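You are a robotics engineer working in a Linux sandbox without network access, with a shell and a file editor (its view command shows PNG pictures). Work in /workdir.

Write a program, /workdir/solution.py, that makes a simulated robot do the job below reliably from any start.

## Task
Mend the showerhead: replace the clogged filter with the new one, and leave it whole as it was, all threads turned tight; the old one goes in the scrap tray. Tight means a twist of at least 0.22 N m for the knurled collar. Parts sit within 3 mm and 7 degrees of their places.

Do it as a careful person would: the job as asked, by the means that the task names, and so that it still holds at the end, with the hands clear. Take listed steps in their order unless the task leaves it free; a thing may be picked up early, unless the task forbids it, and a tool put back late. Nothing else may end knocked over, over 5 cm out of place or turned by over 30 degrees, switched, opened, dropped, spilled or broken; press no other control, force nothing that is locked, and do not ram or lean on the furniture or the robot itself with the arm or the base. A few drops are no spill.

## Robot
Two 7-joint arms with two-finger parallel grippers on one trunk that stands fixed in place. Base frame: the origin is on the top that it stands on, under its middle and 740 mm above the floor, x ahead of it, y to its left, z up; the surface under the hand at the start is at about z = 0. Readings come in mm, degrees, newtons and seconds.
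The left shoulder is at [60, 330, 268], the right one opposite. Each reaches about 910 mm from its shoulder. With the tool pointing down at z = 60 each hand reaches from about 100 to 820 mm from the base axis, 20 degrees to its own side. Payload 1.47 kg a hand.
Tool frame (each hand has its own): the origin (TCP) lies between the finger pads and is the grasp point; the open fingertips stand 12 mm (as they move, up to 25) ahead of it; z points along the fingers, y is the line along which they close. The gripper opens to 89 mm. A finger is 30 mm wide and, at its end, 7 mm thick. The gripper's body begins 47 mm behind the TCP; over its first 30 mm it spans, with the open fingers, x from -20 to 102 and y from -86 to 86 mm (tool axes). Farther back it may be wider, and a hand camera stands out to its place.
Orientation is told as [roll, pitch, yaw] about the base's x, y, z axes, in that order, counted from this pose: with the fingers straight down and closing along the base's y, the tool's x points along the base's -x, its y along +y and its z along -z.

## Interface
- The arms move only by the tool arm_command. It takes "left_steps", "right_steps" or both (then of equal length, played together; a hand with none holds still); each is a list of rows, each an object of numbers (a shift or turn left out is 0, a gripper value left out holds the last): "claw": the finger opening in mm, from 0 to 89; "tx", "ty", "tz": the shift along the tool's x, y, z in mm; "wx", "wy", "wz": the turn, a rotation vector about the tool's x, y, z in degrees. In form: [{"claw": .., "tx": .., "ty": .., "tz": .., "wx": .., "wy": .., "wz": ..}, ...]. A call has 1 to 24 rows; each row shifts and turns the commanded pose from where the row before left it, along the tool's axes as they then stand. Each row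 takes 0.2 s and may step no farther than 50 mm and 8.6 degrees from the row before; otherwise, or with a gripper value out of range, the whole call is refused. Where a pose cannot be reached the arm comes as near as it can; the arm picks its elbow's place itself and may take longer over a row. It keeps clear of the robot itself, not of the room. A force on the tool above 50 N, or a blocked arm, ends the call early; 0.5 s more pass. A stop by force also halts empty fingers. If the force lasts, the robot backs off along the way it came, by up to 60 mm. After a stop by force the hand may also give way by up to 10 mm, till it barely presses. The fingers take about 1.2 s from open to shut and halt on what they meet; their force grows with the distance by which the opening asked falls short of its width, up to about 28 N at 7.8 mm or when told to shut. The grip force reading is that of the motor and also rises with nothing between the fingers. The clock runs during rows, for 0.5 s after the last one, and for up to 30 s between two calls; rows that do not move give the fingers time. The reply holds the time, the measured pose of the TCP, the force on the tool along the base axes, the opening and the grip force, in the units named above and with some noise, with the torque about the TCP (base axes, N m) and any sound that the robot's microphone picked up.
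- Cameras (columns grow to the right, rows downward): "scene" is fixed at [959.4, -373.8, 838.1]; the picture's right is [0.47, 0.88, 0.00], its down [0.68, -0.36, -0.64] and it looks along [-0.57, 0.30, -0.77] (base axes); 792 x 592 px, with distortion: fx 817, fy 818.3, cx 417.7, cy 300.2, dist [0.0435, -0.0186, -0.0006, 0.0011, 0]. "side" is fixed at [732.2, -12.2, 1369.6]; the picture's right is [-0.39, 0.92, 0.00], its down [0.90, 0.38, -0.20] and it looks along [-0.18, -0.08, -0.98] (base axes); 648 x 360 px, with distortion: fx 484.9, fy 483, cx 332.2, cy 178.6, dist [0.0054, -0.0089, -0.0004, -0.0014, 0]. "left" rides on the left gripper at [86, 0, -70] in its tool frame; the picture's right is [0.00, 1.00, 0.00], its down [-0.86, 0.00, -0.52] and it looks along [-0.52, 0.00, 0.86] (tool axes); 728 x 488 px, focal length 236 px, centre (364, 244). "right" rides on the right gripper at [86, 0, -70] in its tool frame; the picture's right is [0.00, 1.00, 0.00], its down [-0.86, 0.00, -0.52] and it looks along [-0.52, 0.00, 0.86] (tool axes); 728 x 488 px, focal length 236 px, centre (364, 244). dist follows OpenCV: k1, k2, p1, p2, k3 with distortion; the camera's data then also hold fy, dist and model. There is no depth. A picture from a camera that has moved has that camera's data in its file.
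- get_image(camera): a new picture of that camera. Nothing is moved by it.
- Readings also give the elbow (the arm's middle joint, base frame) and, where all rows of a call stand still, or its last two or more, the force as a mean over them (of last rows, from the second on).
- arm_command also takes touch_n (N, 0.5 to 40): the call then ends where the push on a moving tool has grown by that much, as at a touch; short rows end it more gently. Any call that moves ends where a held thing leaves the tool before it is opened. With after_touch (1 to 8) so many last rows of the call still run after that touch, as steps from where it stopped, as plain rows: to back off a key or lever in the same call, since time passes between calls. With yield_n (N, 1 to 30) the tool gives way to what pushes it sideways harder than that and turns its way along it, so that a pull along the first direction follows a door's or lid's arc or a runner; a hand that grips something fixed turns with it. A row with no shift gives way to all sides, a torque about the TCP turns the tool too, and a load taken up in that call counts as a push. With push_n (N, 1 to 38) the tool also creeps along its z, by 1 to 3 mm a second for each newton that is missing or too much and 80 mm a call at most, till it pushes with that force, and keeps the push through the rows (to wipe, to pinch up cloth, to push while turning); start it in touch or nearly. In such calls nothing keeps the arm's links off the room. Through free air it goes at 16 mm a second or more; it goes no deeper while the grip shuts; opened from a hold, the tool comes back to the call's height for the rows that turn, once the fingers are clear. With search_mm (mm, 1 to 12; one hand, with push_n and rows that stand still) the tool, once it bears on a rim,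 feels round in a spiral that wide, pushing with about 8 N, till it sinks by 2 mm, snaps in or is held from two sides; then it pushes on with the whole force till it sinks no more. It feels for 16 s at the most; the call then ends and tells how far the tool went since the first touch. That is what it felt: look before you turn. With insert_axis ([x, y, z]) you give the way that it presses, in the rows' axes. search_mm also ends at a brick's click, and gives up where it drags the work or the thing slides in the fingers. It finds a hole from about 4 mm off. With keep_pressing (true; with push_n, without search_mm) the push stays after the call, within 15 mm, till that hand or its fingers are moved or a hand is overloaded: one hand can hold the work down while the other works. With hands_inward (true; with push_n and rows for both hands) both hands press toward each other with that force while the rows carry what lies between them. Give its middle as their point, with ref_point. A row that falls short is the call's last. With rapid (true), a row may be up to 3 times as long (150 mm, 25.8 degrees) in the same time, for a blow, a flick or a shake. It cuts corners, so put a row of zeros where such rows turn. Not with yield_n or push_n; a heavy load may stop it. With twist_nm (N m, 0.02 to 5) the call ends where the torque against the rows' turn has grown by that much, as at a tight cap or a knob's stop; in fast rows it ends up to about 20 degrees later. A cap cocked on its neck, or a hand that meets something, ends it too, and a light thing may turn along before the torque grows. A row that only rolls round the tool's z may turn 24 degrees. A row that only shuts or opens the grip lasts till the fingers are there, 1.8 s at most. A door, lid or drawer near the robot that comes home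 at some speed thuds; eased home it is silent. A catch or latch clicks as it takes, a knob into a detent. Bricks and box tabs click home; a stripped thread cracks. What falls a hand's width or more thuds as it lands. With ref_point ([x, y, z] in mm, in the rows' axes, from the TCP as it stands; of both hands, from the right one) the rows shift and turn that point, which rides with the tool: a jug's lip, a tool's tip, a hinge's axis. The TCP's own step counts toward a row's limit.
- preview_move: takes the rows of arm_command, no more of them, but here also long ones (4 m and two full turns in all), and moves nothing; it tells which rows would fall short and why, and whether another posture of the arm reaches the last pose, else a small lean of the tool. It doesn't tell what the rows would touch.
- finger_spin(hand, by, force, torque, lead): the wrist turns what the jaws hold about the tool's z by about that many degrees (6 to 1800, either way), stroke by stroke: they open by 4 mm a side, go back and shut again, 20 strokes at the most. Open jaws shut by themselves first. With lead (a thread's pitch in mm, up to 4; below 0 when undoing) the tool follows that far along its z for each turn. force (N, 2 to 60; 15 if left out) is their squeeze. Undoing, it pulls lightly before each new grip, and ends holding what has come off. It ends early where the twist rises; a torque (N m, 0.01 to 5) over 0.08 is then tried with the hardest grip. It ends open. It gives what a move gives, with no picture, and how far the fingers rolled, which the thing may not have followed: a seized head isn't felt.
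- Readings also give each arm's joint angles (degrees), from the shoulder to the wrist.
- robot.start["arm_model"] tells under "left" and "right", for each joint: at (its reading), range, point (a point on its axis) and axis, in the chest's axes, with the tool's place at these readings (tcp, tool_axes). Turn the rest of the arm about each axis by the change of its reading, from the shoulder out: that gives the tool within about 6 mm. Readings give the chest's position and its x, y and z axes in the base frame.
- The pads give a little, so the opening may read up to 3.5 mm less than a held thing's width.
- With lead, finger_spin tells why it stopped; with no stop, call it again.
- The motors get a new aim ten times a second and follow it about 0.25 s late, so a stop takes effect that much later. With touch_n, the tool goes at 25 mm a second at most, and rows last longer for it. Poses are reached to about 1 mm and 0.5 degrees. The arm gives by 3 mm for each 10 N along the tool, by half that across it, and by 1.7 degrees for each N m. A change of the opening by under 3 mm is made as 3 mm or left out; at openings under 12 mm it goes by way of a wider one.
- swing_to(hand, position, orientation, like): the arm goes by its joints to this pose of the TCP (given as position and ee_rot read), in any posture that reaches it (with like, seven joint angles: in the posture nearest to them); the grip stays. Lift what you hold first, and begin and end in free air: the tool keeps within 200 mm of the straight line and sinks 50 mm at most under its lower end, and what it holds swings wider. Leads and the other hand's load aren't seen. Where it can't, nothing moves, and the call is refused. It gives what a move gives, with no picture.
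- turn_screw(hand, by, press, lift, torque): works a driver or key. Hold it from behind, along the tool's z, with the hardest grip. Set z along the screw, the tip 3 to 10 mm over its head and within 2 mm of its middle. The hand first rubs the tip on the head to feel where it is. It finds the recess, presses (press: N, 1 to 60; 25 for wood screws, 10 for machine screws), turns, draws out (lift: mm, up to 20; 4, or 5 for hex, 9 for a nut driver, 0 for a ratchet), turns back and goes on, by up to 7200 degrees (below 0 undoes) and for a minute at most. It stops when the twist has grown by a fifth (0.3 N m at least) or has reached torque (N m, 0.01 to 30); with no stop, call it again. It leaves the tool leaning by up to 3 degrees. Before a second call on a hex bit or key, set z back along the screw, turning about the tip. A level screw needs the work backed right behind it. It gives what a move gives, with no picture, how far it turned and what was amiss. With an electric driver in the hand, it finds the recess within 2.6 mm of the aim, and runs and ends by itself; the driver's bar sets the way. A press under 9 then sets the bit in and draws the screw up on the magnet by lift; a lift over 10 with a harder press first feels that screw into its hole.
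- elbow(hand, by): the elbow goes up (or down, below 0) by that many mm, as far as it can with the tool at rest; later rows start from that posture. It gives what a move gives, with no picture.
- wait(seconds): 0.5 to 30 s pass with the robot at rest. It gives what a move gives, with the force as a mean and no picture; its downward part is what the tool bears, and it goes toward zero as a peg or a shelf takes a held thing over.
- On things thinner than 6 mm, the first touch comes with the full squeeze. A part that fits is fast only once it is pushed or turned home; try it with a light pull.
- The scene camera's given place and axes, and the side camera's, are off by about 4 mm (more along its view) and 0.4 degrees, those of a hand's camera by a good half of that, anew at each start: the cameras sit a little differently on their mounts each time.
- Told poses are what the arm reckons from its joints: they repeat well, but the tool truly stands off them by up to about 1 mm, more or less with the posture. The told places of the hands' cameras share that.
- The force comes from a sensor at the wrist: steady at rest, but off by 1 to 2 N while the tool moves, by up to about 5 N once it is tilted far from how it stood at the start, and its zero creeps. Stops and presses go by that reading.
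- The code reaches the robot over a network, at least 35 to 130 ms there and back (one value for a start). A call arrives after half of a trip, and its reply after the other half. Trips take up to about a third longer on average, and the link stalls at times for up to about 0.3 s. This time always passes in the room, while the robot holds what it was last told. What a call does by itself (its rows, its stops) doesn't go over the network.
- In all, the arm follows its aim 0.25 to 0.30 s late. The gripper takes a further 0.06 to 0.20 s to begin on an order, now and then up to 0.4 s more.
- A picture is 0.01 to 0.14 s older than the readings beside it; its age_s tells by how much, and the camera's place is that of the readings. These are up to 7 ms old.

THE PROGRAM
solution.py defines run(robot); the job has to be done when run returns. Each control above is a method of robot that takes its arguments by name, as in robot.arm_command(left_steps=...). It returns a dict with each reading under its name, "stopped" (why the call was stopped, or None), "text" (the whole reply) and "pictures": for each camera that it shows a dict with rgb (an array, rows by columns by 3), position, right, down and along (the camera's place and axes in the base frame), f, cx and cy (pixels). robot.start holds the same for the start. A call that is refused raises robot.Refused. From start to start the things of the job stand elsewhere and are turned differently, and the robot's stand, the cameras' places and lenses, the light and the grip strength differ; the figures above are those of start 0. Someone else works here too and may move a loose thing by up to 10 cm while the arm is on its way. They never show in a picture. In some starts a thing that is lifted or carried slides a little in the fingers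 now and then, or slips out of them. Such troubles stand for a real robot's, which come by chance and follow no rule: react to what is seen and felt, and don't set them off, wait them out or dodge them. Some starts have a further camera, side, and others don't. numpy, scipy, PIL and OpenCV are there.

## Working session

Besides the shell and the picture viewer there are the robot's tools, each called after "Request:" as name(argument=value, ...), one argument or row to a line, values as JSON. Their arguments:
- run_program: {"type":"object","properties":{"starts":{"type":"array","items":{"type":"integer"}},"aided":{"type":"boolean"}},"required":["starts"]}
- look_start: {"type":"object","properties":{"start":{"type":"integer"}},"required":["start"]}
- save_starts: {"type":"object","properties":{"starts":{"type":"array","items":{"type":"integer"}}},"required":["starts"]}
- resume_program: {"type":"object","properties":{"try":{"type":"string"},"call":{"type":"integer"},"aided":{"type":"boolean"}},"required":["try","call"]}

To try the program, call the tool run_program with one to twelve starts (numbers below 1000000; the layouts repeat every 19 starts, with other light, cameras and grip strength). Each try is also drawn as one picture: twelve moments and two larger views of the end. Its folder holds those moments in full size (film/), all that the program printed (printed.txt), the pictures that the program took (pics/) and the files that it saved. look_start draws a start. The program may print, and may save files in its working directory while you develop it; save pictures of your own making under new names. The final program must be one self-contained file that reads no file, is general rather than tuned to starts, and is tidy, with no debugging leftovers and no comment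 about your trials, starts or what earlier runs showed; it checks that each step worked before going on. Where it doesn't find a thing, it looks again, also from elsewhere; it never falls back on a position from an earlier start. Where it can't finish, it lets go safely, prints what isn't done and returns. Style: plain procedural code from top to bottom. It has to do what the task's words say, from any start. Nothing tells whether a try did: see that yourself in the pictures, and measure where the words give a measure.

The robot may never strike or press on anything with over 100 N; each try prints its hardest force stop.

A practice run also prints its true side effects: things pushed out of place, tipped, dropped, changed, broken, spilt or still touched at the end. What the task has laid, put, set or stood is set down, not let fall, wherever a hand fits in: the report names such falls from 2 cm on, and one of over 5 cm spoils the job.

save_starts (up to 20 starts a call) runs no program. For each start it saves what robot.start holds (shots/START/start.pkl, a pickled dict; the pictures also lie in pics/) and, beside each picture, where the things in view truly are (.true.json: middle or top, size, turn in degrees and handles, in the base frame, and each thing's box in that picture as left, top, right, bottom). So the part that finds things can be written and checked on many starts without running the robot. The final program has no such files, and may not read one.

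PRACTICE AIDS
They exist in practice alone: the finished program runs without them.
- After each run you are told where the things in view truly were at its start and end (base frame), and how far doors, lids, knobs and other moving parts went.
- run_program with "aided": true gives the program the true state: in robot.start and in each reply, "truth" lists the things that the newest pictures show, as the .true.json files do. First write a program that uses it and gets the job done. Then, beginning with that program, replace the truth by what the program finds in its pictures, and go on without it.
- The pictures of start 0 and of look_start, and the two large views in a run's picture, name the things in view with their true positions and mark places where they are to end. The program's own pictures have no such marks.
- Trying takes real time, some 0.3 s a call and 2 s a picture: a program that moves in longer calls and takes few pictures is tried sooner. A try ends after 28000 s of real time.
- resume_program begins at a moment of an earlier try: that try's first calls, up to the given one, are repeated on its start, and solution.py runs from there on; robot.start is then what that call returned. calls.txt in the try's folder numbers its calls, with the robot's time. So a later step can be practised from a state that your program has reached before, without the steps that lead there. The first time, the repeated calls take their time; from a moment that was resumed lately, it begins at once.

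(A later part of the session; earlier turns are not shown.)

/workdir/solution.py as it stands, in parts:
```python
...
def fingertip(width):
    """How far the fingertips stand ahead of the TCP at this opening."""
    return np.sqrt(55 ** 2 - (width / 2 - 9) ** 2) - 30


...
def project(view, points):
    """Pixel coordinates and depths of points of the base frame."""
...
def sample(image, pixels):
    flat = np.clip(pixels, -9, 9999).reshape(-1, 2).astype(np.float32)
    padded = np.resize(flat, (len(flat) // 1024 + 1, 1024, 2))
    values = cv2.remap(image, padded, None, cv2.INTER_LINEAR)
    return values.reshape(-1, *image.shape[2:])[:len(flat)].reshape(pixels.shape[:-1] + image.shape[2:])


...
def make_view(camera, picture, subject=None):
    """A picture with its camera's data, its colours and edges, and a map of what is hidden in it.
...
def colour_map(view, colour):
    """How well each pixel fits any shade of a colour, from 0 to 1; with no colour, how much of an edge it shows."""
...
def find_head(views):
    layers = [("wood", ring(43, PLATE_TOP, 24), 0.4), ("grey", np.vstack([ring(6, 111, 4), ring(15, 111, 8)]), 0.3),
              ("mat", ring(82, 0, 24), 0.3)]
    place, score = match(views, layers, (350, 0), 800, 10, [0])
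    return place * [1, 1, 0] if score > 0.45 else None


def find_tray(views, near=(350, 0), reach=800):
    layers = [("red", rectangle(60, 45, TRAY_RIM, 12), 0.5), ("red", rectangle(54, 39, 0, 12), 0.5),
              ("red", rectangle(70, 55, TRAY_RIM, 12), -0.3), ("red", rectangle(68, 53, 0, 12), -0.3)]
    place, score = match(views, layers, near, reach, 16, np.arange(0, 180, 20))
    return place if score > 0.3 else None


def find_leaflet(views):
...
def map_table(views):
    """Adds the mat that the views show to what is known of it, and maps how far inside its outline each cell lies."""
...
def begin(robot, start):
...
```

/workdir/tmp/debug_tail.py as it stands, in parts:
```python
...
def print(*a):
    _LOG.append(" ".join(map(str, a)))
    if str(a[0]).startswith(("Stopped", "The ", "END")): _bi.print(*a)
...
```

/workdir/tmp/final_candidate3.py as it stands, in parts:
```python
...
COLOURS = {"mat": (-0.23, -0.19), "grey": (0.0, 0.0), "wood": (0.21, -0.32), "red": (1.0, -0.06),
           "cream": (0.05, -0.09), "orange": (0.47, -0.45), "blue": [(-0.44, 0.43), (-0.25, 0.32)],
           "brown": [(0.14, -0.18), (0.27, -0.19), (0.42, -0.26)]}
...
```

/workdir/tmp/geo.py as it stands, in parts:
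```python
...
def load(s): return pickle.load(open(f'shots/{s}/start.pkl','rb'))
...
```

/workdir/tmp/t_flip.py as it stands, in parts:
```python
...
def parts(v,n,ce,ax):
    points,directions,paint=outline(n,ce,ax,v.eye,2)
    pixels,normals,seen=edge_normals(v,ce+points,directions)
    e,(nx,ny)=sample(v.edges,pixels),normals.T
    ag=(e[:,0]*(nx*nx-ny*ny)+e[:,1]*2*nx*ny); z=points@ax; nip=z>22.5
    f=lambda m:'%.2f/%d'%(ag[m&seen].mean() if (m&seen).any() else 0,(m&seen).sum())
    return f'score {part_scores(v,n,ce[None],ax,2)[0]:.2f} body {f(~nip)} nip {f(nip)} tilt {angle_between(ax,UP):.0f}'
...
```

View /workdir/tmp/tray409.png

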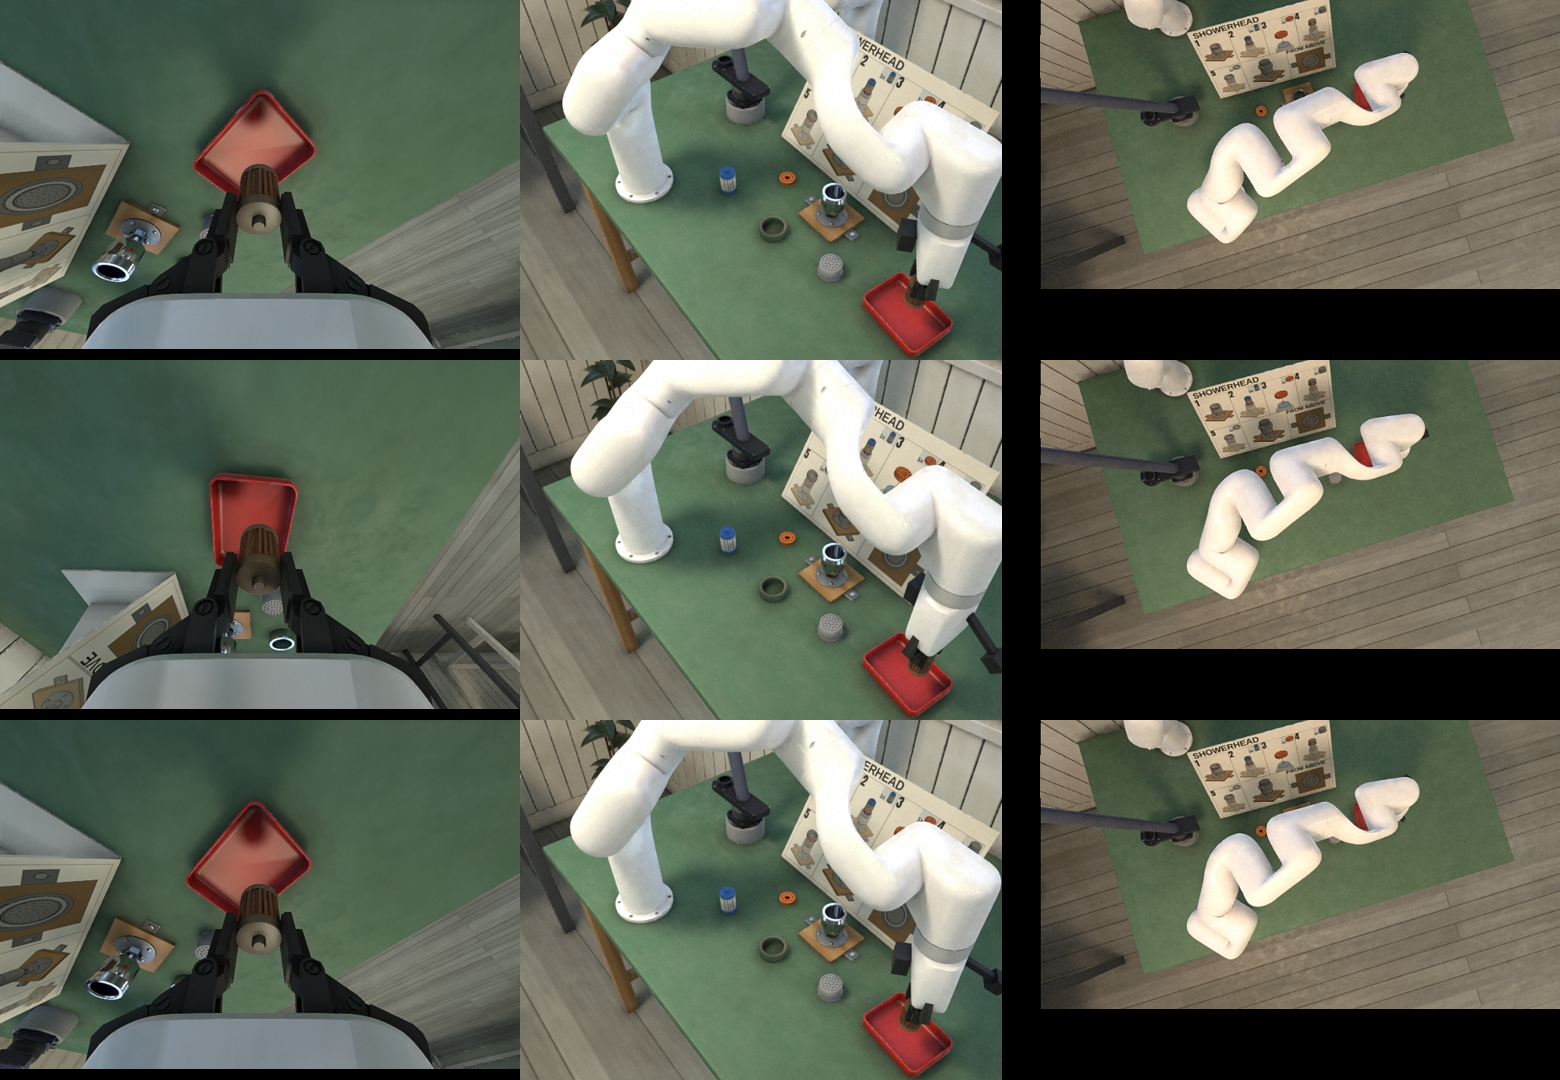

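```bash
cd /workdir && cat > tmp/t_tray.py <<'EOF'
import sys, json, glob, os, re, importlib.util, numpy as np, cv2
from PIL import Image
from scipy.spatial.transform import Rotation
spec = importlib.util.spec_from_file_location("sol", sys.argv[1] if len(sys.argv) > 1 else "/workdir/solution.py")
S = importlib.util.module_from_spec(spec); spec.loader.exec_module(S)
job = S.job
def pic(path):
    p = json.load(open(path + ".json")); p["rgb"] = np.array(Image.open(path + ".png").convert("RGB")); return p
AX = np.array([[0, 1, 0], [-0.857, 0, -0.515], [-0.515, 0, 0.857]])
def reading(hand, p, width):
    axes = np.array([p["right"], p["down"], p["along"]]); tool = axes.T @ AX
    U, _, V = np.linalg.svd(tool); tool = U @ V
    tcp = np.array(p["position"]) - tool @ np.array([86, 0, -70])
    rot = Rotation.from_matrix(tool @ S.TOOL_DOWN).as_euler("xyz", degrees=True)
    return {hand + "_position": tcp, hand + "_ee_rot": rot, hand + "_width": width}
def setup(d):
    st = {"pictures": {}}
    for f in sorted(glob.glob(d + "/pics/000_*.png")):
        c = f[:-4].split("_")[-1]; st["pictures"][c] = pic(f[:-4])
        if c in S.SHOULDER: st.update(reading(c, st["pictures"][c], 89))
    S.begin(None, st)
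    first = [S.make_view(c, p) for c, p in st["pictures"].items()]
    S.map_table(first); job.head = S.find_head(first); job.leaflet = S.find_leaflet(first)
    return first
def sets(d):
    """Triples hand picture + fixed cameras taken right after it (the look before setting down in the tray)."""
    names = [os.path.basename(f)[:-4] for f in sorted(glob.glob(d + "/pics/*.png"))]
    out = []
    for i, n in enumerate(names):
        k, c = n.split("_")
        if c in S.SHOULDER and 60 < int(k) and i + 1 < len(names) and names[i + 1] == f"{int(k) + 1:03d}_scene":
            nxt = names[i + 2] if i + 2 < len(names) else ""
            if nxt == f"{int(k) + 2:03d}_side": out.append([n, names[i + 1], nxt])
            elif not nxt.startswith(f"{int(k) + 2:03d}"): out.append([n, names[i + 1]])
    return names, out
def views_of(d, names, s):
    for hand in S.SHOULDER:
        last = [n for n in names if n.endswith(hand) and n <= s[0] + "z"][-1]
        job.reading.update(reading(hand, pic(f"{d}/pics/{last}"), 35 if last == s[0] else 89))
    hand = s[0].split("_")[1]
    for name in S.SHAPES: job.parts[name].where = "gone"
    p = job.parts["old filter"]; p.where, p.hand, p.centre, p.axis = "hand", hand, (S.fingertip(35) + 9) * S.UP, -S.UP
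    return [S.make_view(n.split("_")[1], pic(f"{d}/pics/{n}"), "old filter" if n == s[0] else None) for n in s]
if __name__ == "__main__":
    d = "/workdir/runs/061_start409"
    first = setup(d); print("first", S.find_tray(first))
    names, ss = sets(d); ims = []
    for s in ss:
        v = views_of(d, names, s)
        print(s, S.find_tray(v, np.array([649, -135]), 144), "hand only", S.find_tray(v[:1], np.array([649, -135]), 144), "fixed only", S.find_tray(v[1:], np.array([649, -135]), 144))
        ims.append(np.hstack([cv2.resize(S.colour_map(x, "red") * 255 * (1 - 0.6 * (x.nearness > 0)) + 40 * (x.nearness > 0), (520, 350)) for x in v]))
        px = S.project(v[0], np.array([[649., -135, 4], [665, -150, 4], [665, -110, 4]]))[0]
        print("   chroma", S.sample(v[0].chroma, px).round(2).tolist())
    Image.fromarray(np.vstack(ims).clip(0, 255).astype(np.uint8)).save("/workdir/tmp/tray409b.png")
EOF
python3 tmp/t_tray.py
```

```text
first [ 654. -140.  175.]
['169_right', '170_scene', '171_side'] None hand only [ 651. -135.   -5.] fixed only [ 657. -151.  180.]
   chroma [[0.4699999988079071, -0.11999999731779099], [0.5099999904632568, -0.11999999731779099], [0.4099999964237213, -0.11999999731779099]]
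['175_right', '176_scene', '177_side'] [ 653. -149.   -5.] hand only [ 653.  -137.    -2.5] fixed only [ 659. -153.   -5.]
   chroma [[0.8799999952316284, -0.07000000029802322], [0.9399999976158142, -0.07000000029802322], [0.8299999833106995, -0.07000000029802322]]
['182_right', '183_scene', '184_side'] None hand only [ 647.  -137.   172.5] fixed only [ 659. -153.   -5.]
   chroma [[0.5299999713897705, -0.10999999940395355], [0.5699999928474426, -0.10999999940395355], [0.47999998927116394, -0.11999999731779099]]
```

View /workdir/tmp/tray409b.png

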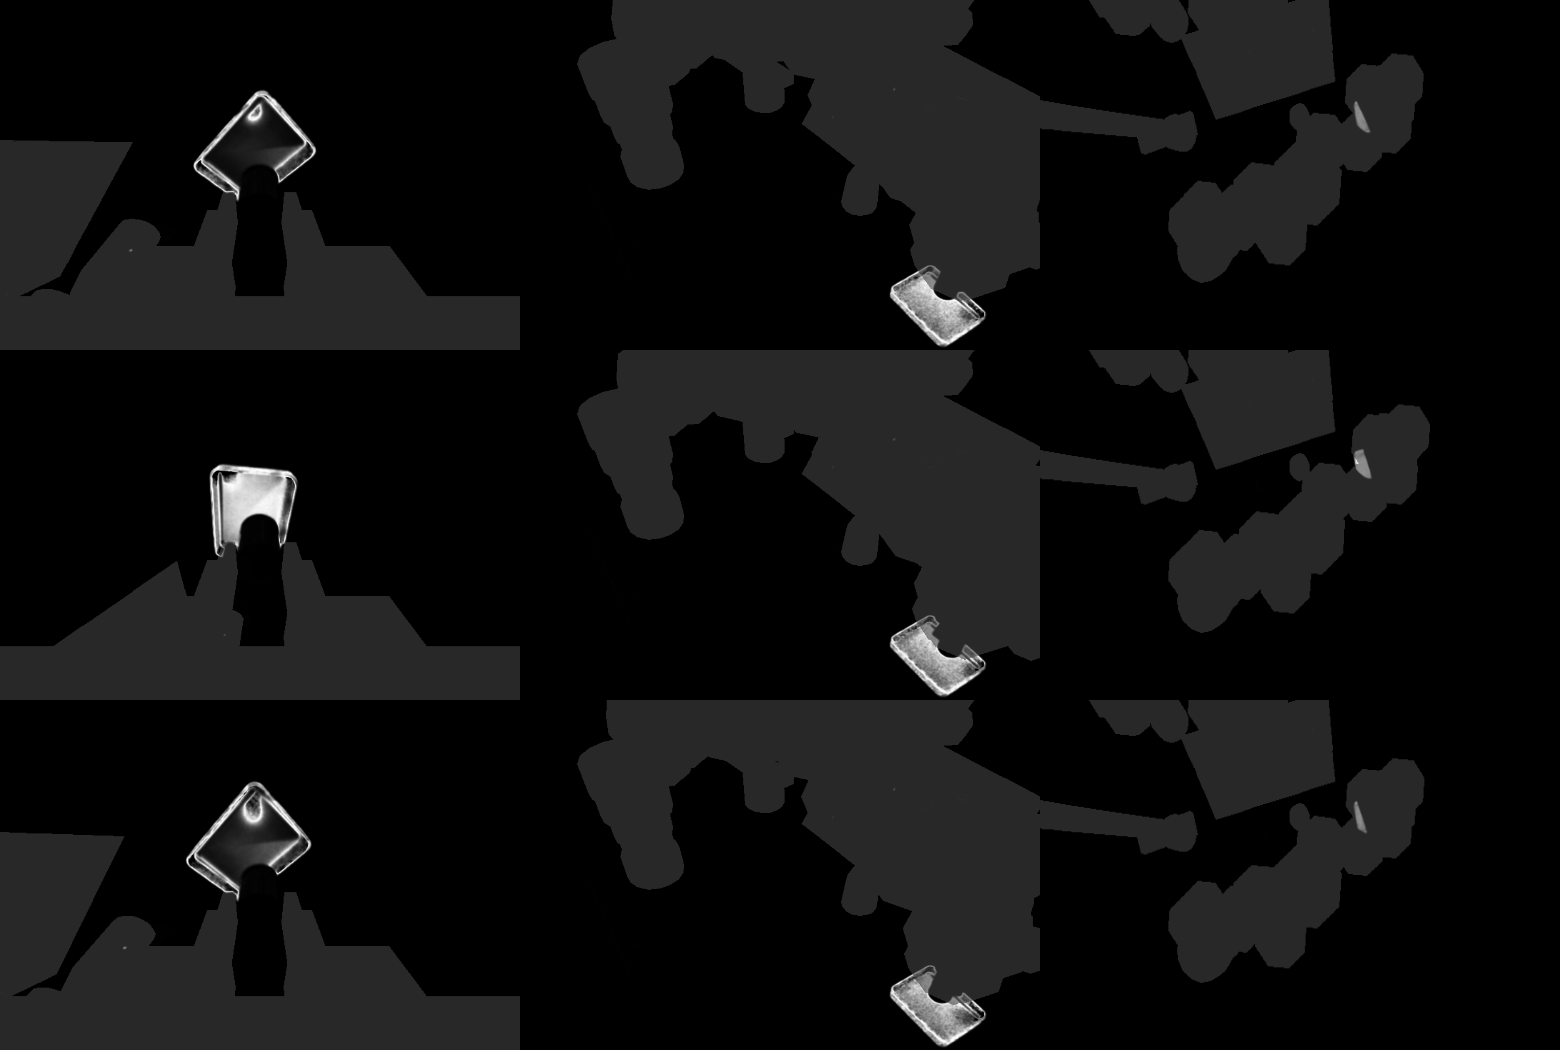

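Request:
save_starts(
  starts=[300,301,302,303,304,305,306,307,308,309,310,311,312,313,314,315,316,317,318,319],
)

```text
shots/300: start.pkl, pics/000_scene.true.json, pics/000_right.true.json, pics/000_left.true.json, pics/000_side.true.json
shots/301: start.pkl, pics/000_scene.true.json, pics/000_right.true.json, pics/000_left.true.json, pics/000_side.true.json
shots/302: start.pkl, pics/000_scene.true.json, pics/000_right.true.json, pics/000_left.true.json, pics/000_side.true.json
shots/303: start.pkl, pics/000_scene.true.json, pics/000_right.true.json, pics/000_left.true.json, pics/000_side.true.json
shots/304: start.pkl, pics/000_scene.true.json, pics/000_right.true.json, pics/000_left.true.json, pics/000_side.true.json
shots/305: start.pkl, pics/000_scene.true.json, pics/000_right.true.json, pics/000_left.true.json, pics/000_side.true.json
shots/306: start.pkl, pics/000_scene.true.json, pics/000_right.true.json, pics/000_left.true.json, pics/000_side.true.json
shots/307: start.pkl, pics/000_scene.true.json, pics/000_right.true.json, pics/000_left.true.json, pics/000_side.true.json
shots/308: start.pkl, pics/000_scene.true.json, pics/000_right.true.json, pics/000_left.true.json, pics/000_side.true.json
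shots/309: start.pkl, pics/000_scene.true.json, pics/000_right.true.json, pics/000_left.true.json, pics/000_side.true.json
shots/310: start.pkl, pics/000_scene.true.json, pics/000_right.true.json, pics/000_left.true.json, pics/000_side.true.json
shots/311: start.pkl, pics/000_scene.true.json, pics/000_right.true.json, pics/000_left.true.json, pics/000_side.true.json
shots/312: start.pkl, pics/000_scene.true.json, pics/000_right.true.json, pics/000_left.true.json, pics/000_side.true.json
shots/313: start.pkl, pics/000_scene.true.json, pics/000_right.true.json, pics/000_left.true.json, pics/000_side.true.json
shots/314: start.pkl, pics/000_scene.true.json, pics/000_right.true.json, pics/000_left.true.json, pics/000_side.true.json
shots/315: start.pkl, pics/000_scene.true.json, pics/000_right.true.json, pics/000_left.true.json, pics/000_side.true.json
shots/316: start.pkl, pics/000_scene.true.json, pics/000_right.true.json, pics/000_left.true.json, pics/000_side.true.json
shots/317: start.pkl, pics/000_scene.true.json, pics/000_right.true.json, pics/000_left.true.json, pics/000_side.true.json
shots/318: start.pkl, pics/000_scene.true.json, pics/000_right.true.json, pics/000_left.true.json, pics/000_side.true.json
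shots/319: start.pkl, pics/000_scene.true.json, pics/000_right.true.json, pics/000_left.true.json, pics/000_side.true.json
```

Request:
save_starts(
  starts=[320,321,322,323,400,401,402,403,404,405,406,407,408,409,410,411],
)

```text
shots/320: start.pkl, pics/000_scene.true.json, pics/000_right.true.json, pics/000_left.true.json, pics/000_side.true.json
shots/321: start.pkl, pics/000_scene.true.json, pics/000_right.true.json, pics/000_left.true.json, pics/000_side.true.json
shots/322: start.pkl, pics/000_scene.true.json, pics/000_right.true.json, pics/000_left.true.json, pics/000_side.true.json
shots/323: start.pkl, pics/000_scene.true.json, pics/000_right.true.json, pics/000_left.true.json, pics/000_side.true.json
shots/400: start.pkl, pics/000_scene.true.json, pics/000_right.true.json, pics/000_left.true.json, pics/000_side.true.json
shots/401: start.pkl, pics/000_scene.true.json, pics/000_right.true.json, pics/000_left.true.json, pics/000_side.true.json
shots/402: start.pkl, pics/000_scene.true.json, pics/000_right.true.json, pics/000_left.true.json, pics/000_side.true.json
shots/403: start.pkl, pics/000_scene.true.json, pics/000_right.true.json, pics/000_left.true.json, pics/000_side.true.json
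shots/404: start.pkl, pics/000_scene.true.json, pics/000_right.true.json, pics/000_left.true.json, pics/000_side.true.json
shots/405: start.pkl, pics/000_scene.true.json, pics/000_right.true.json, pics/000_left.true.json, pics/000_side.true.json
shots/406: start.pkl, pics/000_scene.true.json, pics/000_right.true.json, pics/000_left.true.json, pics/000_side.true.json
shots/407: start.pkl, pics/000_scene.true.json, pics/000_right.true.json, pics/000_left.true.json, pics/000_side.true.json
shots/408: start.pkl, pics/000_scene.true.json, pics/000_right.true.json, pics/000_left.true.json, pics/000_side.true.json
shots/409: start.pkl, pics/000_scene.true.json, pics/000_right.true.json, pics/000_left.true.json, pics/000_side.true.json
shots/410: start.pkl, pics/000_scene.true.json, pics/000_right.true.json, pics/000_left.true.json, pics/000_side.true.json
shots/411: start.pkl, pics/000_scene.true.json, pics/000_right.true.json, pics/000_left.true.json, pics/000_side.true.json
```

```bash
cd /workdir && grep -n "def choose_setting" -B42 -A40 solution.py; grep -n '"red"' solution.py; nproc
```

```text
1268-    standing = abs(part.axis[2]) > 0.7
1269-    corner = -15 * np.clip(poses[:, 4] / 45, -1, 1) * standing
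1270-    anchor = np.c_[corner, 0 * corner, 0 * corner + fingertip(width) - (0 if standing else 9)]
1271-    poses[:, :3] -= (tool_axes(poses) @ anchor[..., None])[..., 0]
1272-    lowest, floor = lowest_finger(poses, width), part.centre[2] - support(name, part.axis)
1273-    poses[:, 2] += np.maximum(part.centre[2] + SHAPES[name].grip if standing else lowest, floor + 1) - lowest
1274-    return poses
1275-
1276-
1277-def setting_poses(name, centre, axis, floors, pitch, yaws):
1278-    """Poses in which a part, held at (centre, axis) in the tool's axes, just reaches points of a floor."""
1279-    poses = poses_at(np.repeat(floors, len(yaws), axis=0), pitch, np.tile(yaws, len(floors)))
1280-    axes = tool_axes(poses)
1281-    poses[:, :3] += support(name, axes[0] @ axis) * UP - axes @ centre
1282-    return poses
1283-
1284-
1285-def upright_pitch(axis):
1286-    """The pitch at which a part whose axis lies so in the tool's axes stands upright."""
1287-    return np.degrees(np.arctan2(axis[0], -axis[2]))
1288-
1289-
1290-def room_at(places, name):
1291-    """How much free mat there is for a part around each place."""
1292-    taken = (height_map(3, (name,)) > 0) | (job.inside < 40) | (grown(job.mat.astype(np.uint8), 8) == 0)
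1293-    return CELL * map_at(cv2.distanceTransform(1 - taken.astype(np.uint8), cv2.DIST_L2, 5), places)
1294-
1295-
1296-def free_spots(name, next_hand):
1297-    """Free places on the mat near the showerhead that a hand reaches well, and what speaks against each."""
1298-    places = spread(job.head, 360, 24)
1299-    room = room_at(places, name)
1300-    away = np.linalg.norm(places - job.head, axis=1)
1301-    reach = np.linalg.norm((places - SHOULDER[next_hand])[:, :2], axis=1)
1302-    costs = away / 50 + np.clip(75 - room, 0, None) / 6 + np.clip(abs(reach - 460) - 180, 0, None) / 5
1303-    costs[(room < 45) | (away < 115)] = BLOCKED
1304-    for spoiled in job.spoiled:
1305-        costs[np.linalg.norm((places - spoiled)[:, :2], axis=1) < 70] = BLOCKED
1306-    best = np.argsort(costs)[:30]
1307-    return places[best], costs[best]
1308-
1309-
1310:def choose_setting(name, hand, centre, axis, goal, yaw):
1311-    """Where and how best to put down a held part: at its goal or, to take it anew, on the table. (cost, where, pose)"""
1312-    upright, yaws = upright_pitch(axis), yaw + np.arange(-180, 180, 20)
1313-    options = []
1314-    if goal == "head" and hand == job.hand and abs(upright) < 32:
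1315-        options.append((0, "head", upright, [seat_of(name) - SHAPES[name].height / 2 * UP], [0]))
1316-    if goal == "tray":
1317-        floors = job.tray * [1, 1, 0] + TRAY_FLOOR * UP + np.outer([0, -20, 20], heading(job.tray[2]))
1318-        for pitch in (upright, 0, -20, -40, 20, 40):
1319-            toppling = np.interp(abs(wrapped(pitch - upright)), (0, 35, 60, 90, 180), (0, 12, 13, 10, 30))
1320-            if -50 < pitch < 68:
1321-                options.append((toppling, "tray", pitch, floors, [0, 3, 3]))
1322-    for tilt, regrasps in ((0, 0), (90, 1), (-90, 1), (180, 2)):
1323-        if -50 < wrapped(upright + tilt) < 68:
1324-            options.append((60 * (regrasps + (goal != "table")), "table", wrapped(upright + tilt), None, None))
1325-    if job.parts[name].by_ends:
1326-        upright, options = 0, [(0, "table", 0, None, None)]
1327-    best = (BLOCKED, None, None)
1328-    for penalty, where, pitch, floors, floor_costs in sorted(options, key=lambda option: option[0]):
1329-        if penalty >= best[0]:
1330-            break
1331-        if where == "table":
1332-            floors, floor_costs = free_spots(name, OTHER[hand] if goal == "tray" else job.hand)
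1333-        poses = setting_poses(name, centre, axis, floors, pitch, yaws)
1334-        poses[:, 2] += np.maximum(floors[0][2] + 0.5 - lowest_finger(poses, grip_width(name)), 0)
1335-        costs = way_down_costs(hand, poses, name, where)
1336-        costs += penalty + np.repeat(floor_costs, len(yaws)) + abs(poses[:, 5] - yaw) / 40
1337-        tilt, middles = wrapped(pitch - upright), np.repeat(floors, len(yaws), axis=0) + 40 * UP
1338-        if where == "table" and 45 < abs(tilt) < 135:
1339-            again = [poses_at(middles, lean, poses[:, 5] + 180 * (lean * tilt < 0)) for lean in (45, -35)]
1340-            costs += np.minimum(*(way_down_costs(hand, grasps, name, where) for grasps in again)).clip(0, 100)
1341-        if costs.min() < best[0]:
1342-            best = costs.min(), where, poses[costs.argmin()]
1343-    return best
1344-
1345-
1346-def choose_grasp(name, goal, hands):
1347-    """The grasp from which a part best gets on toward its goal: (cost, hand, pose)."""
1348-    part, options = job.parts[name], []
1349-    for hand in hands:
1350-        for pitch in (0, 15, -15, 30, -30, 45, -40, 55):
24:COLOURS = {"mat": (-0.23, -0.19), "grey": (0.0, 0.0), "wood": (0.21, -0.32), "red": (1.0, -0.06),
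559:    layers = [("red", rectangle(60, 45, TRAY_RIM, 12), 0.5), ("red", rectangle(54, 39, 0, 12), 0.5),
560:              ("red", rectangle(70, 55, TRAY_RIM, 12), -0.3), ("red", rectangle(68, 53, 0, 12), -0.3)]
2
```

```bash
cd /workdir && cat > tmp/t_tray2.py <<'EOF'
import sys; sys.argv = sys.argv[:1]
exec(open("/workdir/tmp/t_tray.py").read().split('if __name__')[0])
def truth(n):
    for f in glob.glob(f"/workdir/shots/{n}/pics/*.true.json"):
        j = json.load(open(f)); j = j if isinstance(j, list) else j.get("things", j)
        for t in j:
            if t["name"] == "scrap tray": return np.array((t.get("top") or t.get("centre") or t.get("middle"))[:2], float)
scores = []
m0 = S.match
def m(*a):
    r = m0(*a); scores.append(r[1]); return r
S.match = m
VAR = {"now": (1.0, -0.06), "3": [(0.55, -0.1), (1.0, -0.06), (1.6, 0)], "2": [(0.6, -0.08), (1.15, -0.04)]}
def err(v, t):
    r = S.find_tray(v, t, 144)
    return f"{'  -' if r is None else f'{np.linalg.norm(r[:2] - t):3.0f}'}({scores[-1]:.2f})"
part = int(os.environ.get("PART", 0))
for d in sorted(glob.glob("/workdir/runs/05[89]_*") + glob.glob("/workdir/runs/061_*"))[part::2]:
    n = int(d.split("start")[1]); t = truth(n)
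    first = setup(d); names, ss = sets(d)
    for s in ss:
        v = views_of(d, names, s); line = f"{n} {s[0]:10s}"
        for k, shades in VAR.items():
            S.COLOURS["red"] = shades
            for x in v + first: x.colours.pop("red", None)
            line += f" | {k}: all {err(v, t)} hand {err(v[:1], t)} first {err(first, t)}"
        S.COLOURS["red"] = VAR["now"]
        print(line, flush=True)
EOF
head -c 400 shots/409/pics/000_scene.true.json; echo; (PART=0 python3 tmp/t_tray2.py > tmp/o1.txt 2>&1 & PART=1 python3 tmp/t_tray2.py > tmp/o2.txt 2>&1; wait); sort tmp/o1.txt tmp/o2.txt
```

```text
{"time_s": 0.0, "things": [{"name": "new filter", "centre": [194.0, -194.0, 30.0], "size": [36.0, 36.0, 60.0], "yaw": -49.0, "tilt": 0, "foot_top_z": [0.0, 60.0], "box": [328, 274, 356, 319]}, {"name": "spray face", "centre": [400.0, -75.0, 96.0], "size": [49.0, 49.0, 30.0], "yaw": 0.0, "tilt": 0, "foot_top_z": [81.0, 112.0], "box": [499, 287, 538, 325]}, {"name": "knurled collar", "centre": [400.
300 168_right  | now: all   2(0.49) hand   4(0.50) first   4(0.47) | 3: all   2(0.52) hand   2(0.52) first   6(0.52) | 2: all   4(0.47) hand   2(0.45) first   6(0.51)
301 162_right  | now: all   3(0.41) hand   4(0.33) first   3(0.53) | 3: all   2(0.40) hand   0(0.33) first   2(0.54) | 2: all   2(0.39) hand   -(0.29) first   3(0.52)
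302 166_right  | now: all   3(0.37) hand   3(0.37) first   6(0.47) | 3: all   3(0.43) hand   2(0.42) first   3(0.51) | 2: all   2(0.44) hand   2(0.44) first   3(0.46)
303 168_right  | now: all   2(0.47) hand   4(0.40) first   0(0.48) | 3: all   4(0.52) hand   4(0.47) first   0(0.50) | 2: all   2(0.51) hand   4(0.46) first   2(0.48)
304 164_right  | now: all   6(0.44) hand   7(0.36) first   2(0.49) | 3: all   4(0.52) hand   4(0.45) first   2(0.54) | 2: all   4(0.51) hand   4(0.44) first   2(0.53)
305 165_left   | now: all   3(0.50) hand   3(0.34) first   2(0.53) | 3: all   2(0.53) hand   2(0.38) first   3(0.57) | 2: all   2(0.48) hand   2(0.37) first   3(0.51)
306 165_right  | now: all   6(0.44) hand   6(0.31) first   4(0.52) | 3: all   8(0.48) hand   6(0.41) first   4(0.54) | 2: all   4(0.49) hand   4(0.39) first   4(0.54)
307 172_right  | now: all   6(0.53) hand   6(0.46) first   4(0.59) | 3: all   3(0.53) hand   6(0.46) first   4(0.62) | 2: all   3(0.46) hand   4(0.41) first   4(0.56)
308 169_left   | now: all   6(0.46) hand  21(0.33) first   2(0.64) | 3: all   2(0.56) hand   2(0.44) first   4(0.67) | 2: all   2(0.55) hand   4(0.45) first   4(0.60)
309 168_left   | now: all   4(0.58) hand   4(0.42) first   0(0.50) | 3: all   0(0.62) hand   2(0.51) first   3(0.49) | 2: all   0(0.56) hand   0(0.47) first   3(0.45)
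310 185_right  | now: all   4(0.54) hand   4(0.53) first   4(0.52) | 3: all   0(0.55) hand   2(0.55) first   0(0.53) | 2: all   2(0.49) hand   2(0.51) first   4(0.46)
311 166_right  | now: all   3(0.40) hand   3(0.38) first   4(0.56) | 3: all   6(0.47) hand   4(0.46) first   4(0.57) | 2: all   6(0.44) hand   4(0.43) first   2(0.51)
312 180_left   | now: all   2(0.57) hand   3(0.49) first   3(0.63) | 3: all   2(0.57) hand   2(0.50) first   2(0.63) | 2: all   3(0.56) hand   4(0.46) first   0(0.57)
313 173_right  | now: all   3(0.53) hand   4(0.47) first   2(0.53) | 3: all   3(0.54) hand   2(0.48) first   3(0.53) | 2: all   3(0.46) hand   2(0.41) first   3(0.45)
314 171_right  | now: all   2(0.41) hand   6(0.33) first   4(0.53) | 3: all   2(0.49) hand   3(0.46) first   4(0.54) | 2: all   2(0.50) hand   3(0.45) first   4(0.52)
315 170_left   | now: all   8(0.40) hand   6(0.33) first   4(0.60) | 3: all   3(0.46) hand   4(0.50) first   6(0.60) | 2: all   2(0.43) hand   4(0.48) first   6(0.53)
316 172_right  | now: all   2(0.45) hand   4(0.44) first   2(0.47) | 3: all   2(0.45) hand   4(0.45) first   2(0.46) | 2: all   3(0.39) hand   4(0.39) first   3(0.40)
317 166_right  | now: all   2(0.43) hand   4(0.34) first   2(0.56) | 3: all   2(0.47) hand   4(0.37) first   0(0.61) | 2: all   2(0.44) hand   4(0.33) first   0(0.58)
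318 187_right  | now: all   4(0.50) hand   4(0.45) first   2(0.63) | 3: all   4(0.51) hand   4(0.46) first   3(0.62) | 2: all   4(0.49) hand   2(0.43) first   3(0.58)
319 167_right  | now: all   2(0.49) hand   2(0.51) first   6(0.43) | 3: all   2(0.48) hand   4(0.55) first   3(0.46) | 2: all   3(0.45) hand   4(0.49) first  15(0.46)
319 174_right  | now: all   3(0.48) hand   4(0.52) first   6(0.43) | 3: all   4(0.48) hand   4(0.55) first   3(0.46) | 2: all   2(0.45) hand   4(0.48) first  15(0.46)
320 163_right  | now: all   4(0.52) hand   6(0.33) first   2(0.48) | 3: all   2(0.53) hand   4(0.34) first   3(0.52) | 2: all   2(0.54) hand   2(0.31) first   3(0.53)
321 165_right  | now: all   3(0.39) hand   3(0.35) first   4(0.58) | 3: all   2(0.47) hand   3(0.48) first   6(0.59) | 2: all   2(0.47) hand   3(0.47) first   6(0.54)
322 169_right  | now: all   2(0.40) hand   8(0.38) first   3(0.47) | 3: all   2(0.45) hand   8(0.45) first   6(0.52) | 2: all   3(0.44) hand   6(0.46) first   6(0.47)
323 165_right  | now: all   4(0.45) hand   4(0.35) first   6(0.49) | 3: all   4(0.51) hand   4(0.44) first   4(0.53) | 2: all   6(0.55) hand   4(0.42) first   6(0.52)
400 178_left   | now: all   4(0.40) hand   4(0.34) first   3(0.48) | 3: all   6(0.42) hand   6(0.36) first   3(0.53) | 2: all   6(0.38) hand   6(0.34) first   3(0.48)
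401 162_right  | now: all   4(0.30) hand   4(0.30) first   4(0.65) | 3: all   4(0.45) hand   4(0.45) first   4(0.65) | 2: all   4(0.45) hand   4(0.45) first   4(0.59)
402 170_right  | now: all   3(0.48) hand   4(0.47) first   4(0.57) | 3: all   3(0.48) hand   3(0.47) first   2(0.59) | 2: all   3(0.42) hand   2(0.40) first   2(0.53)
403 172_left   | now: all   2(0.32) hand   4(0.32) first   0(0.48) | 3: all   6(0.46) hand   4(0.43) first   2(0.54) | 2: all   6(0.43) hand   3(0.43) first   2(0.49)
404 168_left   | now: all   6(0.42) hand   6(0.38) first   2(0.59) | 3: all   0(0.52) hand   4(0.50) first   2(0.59) | 2: all   0(0.47) hand   4(0.47) first   2(0.54)
405 175_left   | now: all   0(0.58) hand   0(0.54) first   6(0.55) | 3: all   2(0.59) hand   0(0.54) first   6(0.57) | 2: all   2(0.55) hand   3(0.51) first   6(0.52)
406 167_right  | now: all   8(0.42) hand   4(0.35) first   2(0.50) | 3: all   6(0.47) hand   6(0.45) first   2(0.53) | 2: all   8(0.50) hand   0(0.45) first   4(0.51)
407 173_left   | now: all   3(0.54) hand   4(0.51) first   2(0.54) | 3: all   4(0.55) hand   6(0.53) first   2(0.60) | 2: all   6(0.52) hand   6(0.50) first   2(0.59)
408 171_right  | now: all   3(0.45) hand   2(0.47) first   2(0.59) | 3: all   4(0.48) hand   3(0.49) first   3(0.63) | 2: all   3(0.41) hand   0(0.44) first   2(0.57)
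409 169_right  | now: all   -(0.30) hand   2(0.31) first   7(0.52) | 3: all   3(0.41) hand   2(0.49) first   9(0.52) | 2: all   4(0.39) hand   3(0.45) first   7(0.47)
409 175_right  | now: all  15(0.37) hand   4(0.38) first   7(0.52) | 3: all  16(0.41) hand   4(0.40) first   9(0.52) | 2: all   4(0.39) hand   4(0.37) first   7(0.47)
409 182_right  | now: all   -(0.29) hand   3(0.31) first   7(0.52) | 3: all   4(0.40) hand   3(0.50) first   9(0.52) | 2: all   3(0.39) hand   2(0.46) first   7(0.47)
410 170_left   | now: all   4(0.41) hand  33(0.37) first   6(0.65) | 3: all   6(0.56) hand   4(0.52) first   6(0.65) | 2: all   4(0.54) hand   4(0.49) first   4(0.58)
411 169_right  | now: all   2(0.42) hand   4(0.43) first   3(0.48) | 3: all   4(0.43) hand   2(0.44) first   2(0.46) | 2: all   4(0.41) hand   2(0.42) first   4(0.42)
```

```bash
cd /workdir && cat > tmp/t_tray3.py <<'EOF'
import sys; sys.argv = sys.argv[:1]
exec(open("/workdir/tmp/t_tray2.py").read().split('part = int')[0])
part = int(os.environ.get("PART", 0))
for d in sorted(glob.glob("/workdir/shots/*"))[part::2]:
    n = int(d.split("/")[-1]); t = truth(n)
    first = setup(d); line = f"{n:4d}"
    cams = [f[:-4].split("_")[-1] for f in sorted(glob.glob(d + "/pics/000_*.png"))]
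    noside = [v for v, c in zip(first, cams) if c != "side"]
    for k in ("now", "3"):
        S.COLOURS["red"] = VAR[k]
        for x in first: x.colours.pop("red", None)
        for label, v in (("all", first), ("noside", noside)):
            r = S.find_tray(v)
            line += f" | {k} {label} " + ("  -" if r is None else "  ?" if t is None else f"{np.linalg.norm(r[:2] - t):3.0f}") + f" {scores[-1]:.2f}"
    # best wrong match: hide the tray's surroundings
    if t is not None:
        keep = job.inside.copy(); job.inside = np.where(np.linalg.norm(job.cells - t, axis=-1) < 220, -99, keep)
        S.find_tray(noside); line += f" | decoy {scores[-1]:.2f}"; job.inside = keep
    print(line, flush=True)
EOF
ls shots | wc -l; (PART=0 timeout 560 python3 tmp/t_tray3.py > tmp/o1.txt 2>&1 & PART=1 timeout 560 python3 tmp/t_tray3.py > tmp/o2.txt 2>&1; wait); sort -n tmp/o1.txt tmp/o2.txt | cut -c1-130
```

```text
75
   0 | now all   3 0.52 | now noside   6 0.46 | 3 all   3 0.60 | 3 noside   4 0.56 | decoy 0.17
   1 | now all   1 0.53 | now noside   3 0.59 | 3 all   3 0.54 | 3 noside   3 0.60 | decoy 0.19
   2 | now all   1 0.58 | now noside   4 0.52 | 3 all   3 0.61 | 3 noside   4 0.59 | decoy 0.22
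   3 | now all   7 0.55 | now noside   8 0.40 | 3 all   7 0.59 | 3 noside   7 0.42 | decoy 0.18
   4 | now all   9 0.54 | now noside  19 0.42 | 3 all   9 0.58 | 3 noside  18 0.56 | decoy 0.19
   5 | now all   2 0.53 | now noside   2 0.46 | 3 all   2 0.60 | 3 noside   2 0.54 | decoy 0.18
   6 | now all   3 0.68 | now noside   7 0.32 | 3 all   3 0.66 | 3 noside   6 0.32 | decoy 0.17
   7 | now all   1 0.50 | now noside   6 0.50 | 3 all   6 0.53 | 3 noside   6 0.55 | decoy 0.18
   8 | now all   2 0.41 | now noside   9 0.37 | 3 all   2 0.49 | 3 noside   9 0.43 | decoy 0.18
   9 | now all   5 0.48 | now noside   5 0.37 | 3 all   5 0.49 | 3 noside  17 0.42 | decoy 0.18
  10 | now all   1 0.62 | now noside   1 0.58 | 3 all   1 0.64 | 3 noside   1 0.61 | decoy 0.19
  11 | now all   0 0.62 | now noside   - 0.18 | 3 all   0 0.61 | 3 noside   - 0.18 | decoy 0.17
  12 | now all  18 0.37 | now noside  20 0.43 | 3 all  18 0.41 | 3 noside  19 0.44 | decoy 0.18
  13 | now all   6 0.60 | now noside   6 0.56 | 3 all   6 0.61 | 3 noside   6 0.57 | decoy 0.17
  14 | now all   3 0.60 | now noside  10 0.40 | 3 all   4 0.60 | 3 noside  12 0.42 | decoy 0.17
  15 | now all   5 0.55 | now noside   5 0.52 | 3 all   1 0.56 | 3 noside   5 0.54 | decoy 0.20
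  16 | now all   5 0.49 | now noside   5 0.43 | 3 all   4 0.58 | 3 noside   5 0.54 | decoy 0.22
  17 | now all   2 0.49 | now noside   2 0.44 | 3 all   4 0.52 | 3 noside   2 0.50 | decoy 0.18
  18 | now all   7 0.45 | now noside   6 0.38 | 3 all   5 0.48 | 3 noside   3 0.44 | decoy 0.21
 100 | now all   7 0.41 | now noside   7 0.37 | 3 all   4 0.48 | 3 noside  10 0.41 | decoy 0.17
 101 | now all   4 0.48 | now noside  11 0.37 | 3 all   3 0.52 | 3 noside   9 0.44 | decoy 0.19
 102 | now all   6 0.52 | now noside   2 0.50 | 3 all   6 0.54 | 3 noside   2 0.53 | decoy 0.17
 103 | now all   8 0.44 | now noside  15 0.46 | 3 all   9 0.46 | 3 noside  17 0.48 | decoy 0.19
 104 | now all   1 0.38 | now noside   1 0.34 | 3 all   3 0.43 | 3 noside   2 0.36 | decoy 0.18
 105 | now all   3 0.59 | now noside   3 0.57 | 3 all   3 0.61 | 3 noside   1 0.58 | decoy 0.21
 106 | now all   4 0.54 | now noside   9 0.42 | 3 all   3 0.56 | 3 noside   9 0.44 | decoy 0.18
 107 | now all   3 0.47 | now noside   - 0.24 | 3 all   4 0.46 | 3 noside   - 0.24 | decoy 0.18
 108 | now all   4 0.52 | now noside  12 0.48 | 3 all   5 0.54 | 3 noside   4 0.51 | decoy 0.20
 109 | now all   2 0.56 | now noside   2 0.47 | 3 all   4 0.63 | 3 noside   4 0.60 | decoy 0.19
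 110 | now all   4 0.57 | now noside   4 0.58 | 3 all   4 0.57 | 3 noside   3 0.58 | decoy 0.17
 111 | now all   7 0.46 | now noside  12 0.44 | 3 all   7 0.47 | 3 noside  12 0.43 | decoy 0.22
 112 | now all   4 0.48 | now noside  10 0.33 | 3 all   4 0.52 | 3 noside   4 0.40 | decoy 0.19
 113 | now all   3 0.42 | now noside  10 0.40 | 3 all   1 0.48 | 3 noside  13 0.44 | decoy 0.17
 114 | now all   4 0.55 | now noside   4 0.51 | 3 all   2 0.59 | 3 noside   4 0.56 | decoy 0.18
 115 | now all   4 0.53 | now noside   4 0.46 | 3 all   3 0.56 | 3 noside   3 0.50 | decoy 0.18
 116 | now all   3 0.53 | now noside   5 0.50 | 3 all   1 0.57 | 3 noside   3 0.52 | decoy 0.21
 117 | now all   2 0.61 | now noside   1 0.42 | 3 all   2 0.63 | 3 noside   4 0.45 | decoy 0.19
 118 | now all   2 0.59 | now noside   4 0.52 | 3 all   0 0.60 | 3 noside   6 0.58 | decoy 0.19
 119 | now all   2 0.58 | now noside   4 0.55 | 3 all   0 0.62 | 3 noside   4 0.60 | decoy 0.19
 300 | now all   6 0.48 | now noside   6 0.52 | 3 all   6 0.53 | 3 noside   5 0.57 | decoy 0.19
 301 | now all   2 0.53 | now noside   5 0.51 | 3 all   3 0.55 | 3 noside   7 0.54 | decoy 0.18
 302 | now all   5 0.47 | now noside   9 0.39 | 3 all   4 0.50 | 3 noside   4 0.44 | decoy 0.18
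 303 | now all   1 0.48 | now noside   1 0.39 | 3 all   1 0.50 | 3 noside   4 0.43 | decoy 0.19
 304 | now all   2 0.49 | now noside   3 0.49 | 3 all   2 0.54 | 3 noside   6 0.53 | decoy 0.19
 305 | now all   3 0.53 | now noside   4 0.47 | 3 all   1 0.57 | 3 noside   7 0.54 | decoy 0.21
 306 | now all   3 0.52 | now noside   5 0.52 | 3 all   3 0.55 | 3 noside   5 0.56 | decoy 0.22
 307 | now all   5 0.60 | now noside   5 0.51 | 3 all   2 0.62 | 3 noside   3 0.57 | decoy 0.18
 308 | now all   2 0.64 | now noside   0 0.59 | 3 all   4 0.67 | 3 noside   4 0.59 | decoy 0.18
 309 | now all   0 0.50 | now noside   0 0.39 | 3 all   3 0.49 | 3 noside   3 0.39 | decoy 0.18
 310 | now all   4 0.52 | now noside  22 0.46 | 3 all   1 0.52 | 3 noside  16 0.49 | decoy 0.19
 311 | now all   5 0.57 | now noside   8 0.53 | 3 all   5 0.56 | 3 noside   6 0.55 | decoy 0.17
 312 | now all   2 0.63 | now noside   2 0.63 | 3 all   2 0.64 | 3 noside   2 0.64 | decoy 0.18
 313 | now all   2 0.53 | now noside   2 0.53 | 3 all   5 0.52 | 3 noside   2 0.53 | decoy 0.20
 314 | now all   3 0.52 | now noside   6 0.46 | 3 all   5 0.54 | 3 noside   8 0.49 | decoy 0.18
 315 | now all   4 0.60 | now noside   4 0.36 | 3 all   6 0.60 | 3 noside   7 0.38 | decoy 0.18
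 316 | now all   2 0.47 | now noside  13 0.43 | 3 all   2 0.46 | 3 noside  13 0.43 | decoy 0.19
 317 | now all   2 0.55 | now noside   2 0.52 | 3 all   1 0.61 | 3 noside   2 0.58 | decoy 0.22
 318 | now all   2 0.63 | now noside   0 0.49 | 3 all   3 0.62 | 3 noside   4 0.49 | decoy 0.19
 319 | now all   3 0.43 | now noside   6 0.47 | 3 all   5 0.46 | 3 noside   5 0.52 | decoy 0.19
 320 | now all   2 0.48 | now noside   4 0.43 | 3 all   3 0.52 | 3 noside   6 0.49 | decoy 0.22
 321 | now all   5 0.57 | now noside   6 0.38 | 3 all   8 0.58 | 3 noside   6 0.39 | decoy 0.20
 322 | now all   3 0.48 | now noside   7 0.41 | 3 all   4 0.52 | 3 noside   6 0.45 | decoy 0.18
 323 | now all   6 0.49 | now noside  10 0.42 | 3 all   4 0.53 | 3 noside  10 0.47 | decoy 0.19
 400 | now all   1 0.47 | now noside   4 0.43 | 3 all   4 0.52 | 3 noside   1 0.49 | decoy 0.19
 401 | now all   6 0.65 | now noside   6 0.57 | 3 all   6 0.63 | 3 noside   3 0.58 | decoy 0.17
 402 | now all   2 0.56 | now noside   6 0.47 | 3 all   2 0.59 | 3 noside   4 0.54 | decoy 0.19
 403 | now all   0 0.48 | now noside   6 0.38 | 3 all   2 0.54 | 3 noside  13 0.52 | decoy 0.19
 404 | now all   2 0.59 | now noside   2 0.56 | 3 all   2 0.59 | 3 noside   2 0.57 | decoy 0.18
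 405 | now all   7 0.54 | now noside   8 0.50 | 3 all   7 0.56 | 3 noside   5 0.54 | decoy 0.18
 406 | now all   1 0.50 | now noside   6 0.46 | 3 all   2 0.53 | 3 noside   6 0.49 | decoy 0.21
 407 | now all   3 0.55 | now noside   2 0.58 | 3 all   3 0.61 | 3 noside   3 0.58 | decoy 0.19
 408 | now all   1 0.58 | now noside   2 0.44 | 3 all   2 0.63 | 3 noside   2 0.48 | decoy 0.18
 409 | now all   7 0.52 | now noside   6 0.44 | 3 all   7 0.51 | 3 noside   1 0.45 | decoy 0.18
 410 | now all   6 0.65 | now noside   - 0.21 | 3 all   6 0.65 | 3 noside   - 0.22 | decoy 0.17
 411 | now all   3 0.48 | now noside  12 0.43 | 3 all   2 0.47 | 3 noside  12 0.45 | decoy 0.17
```

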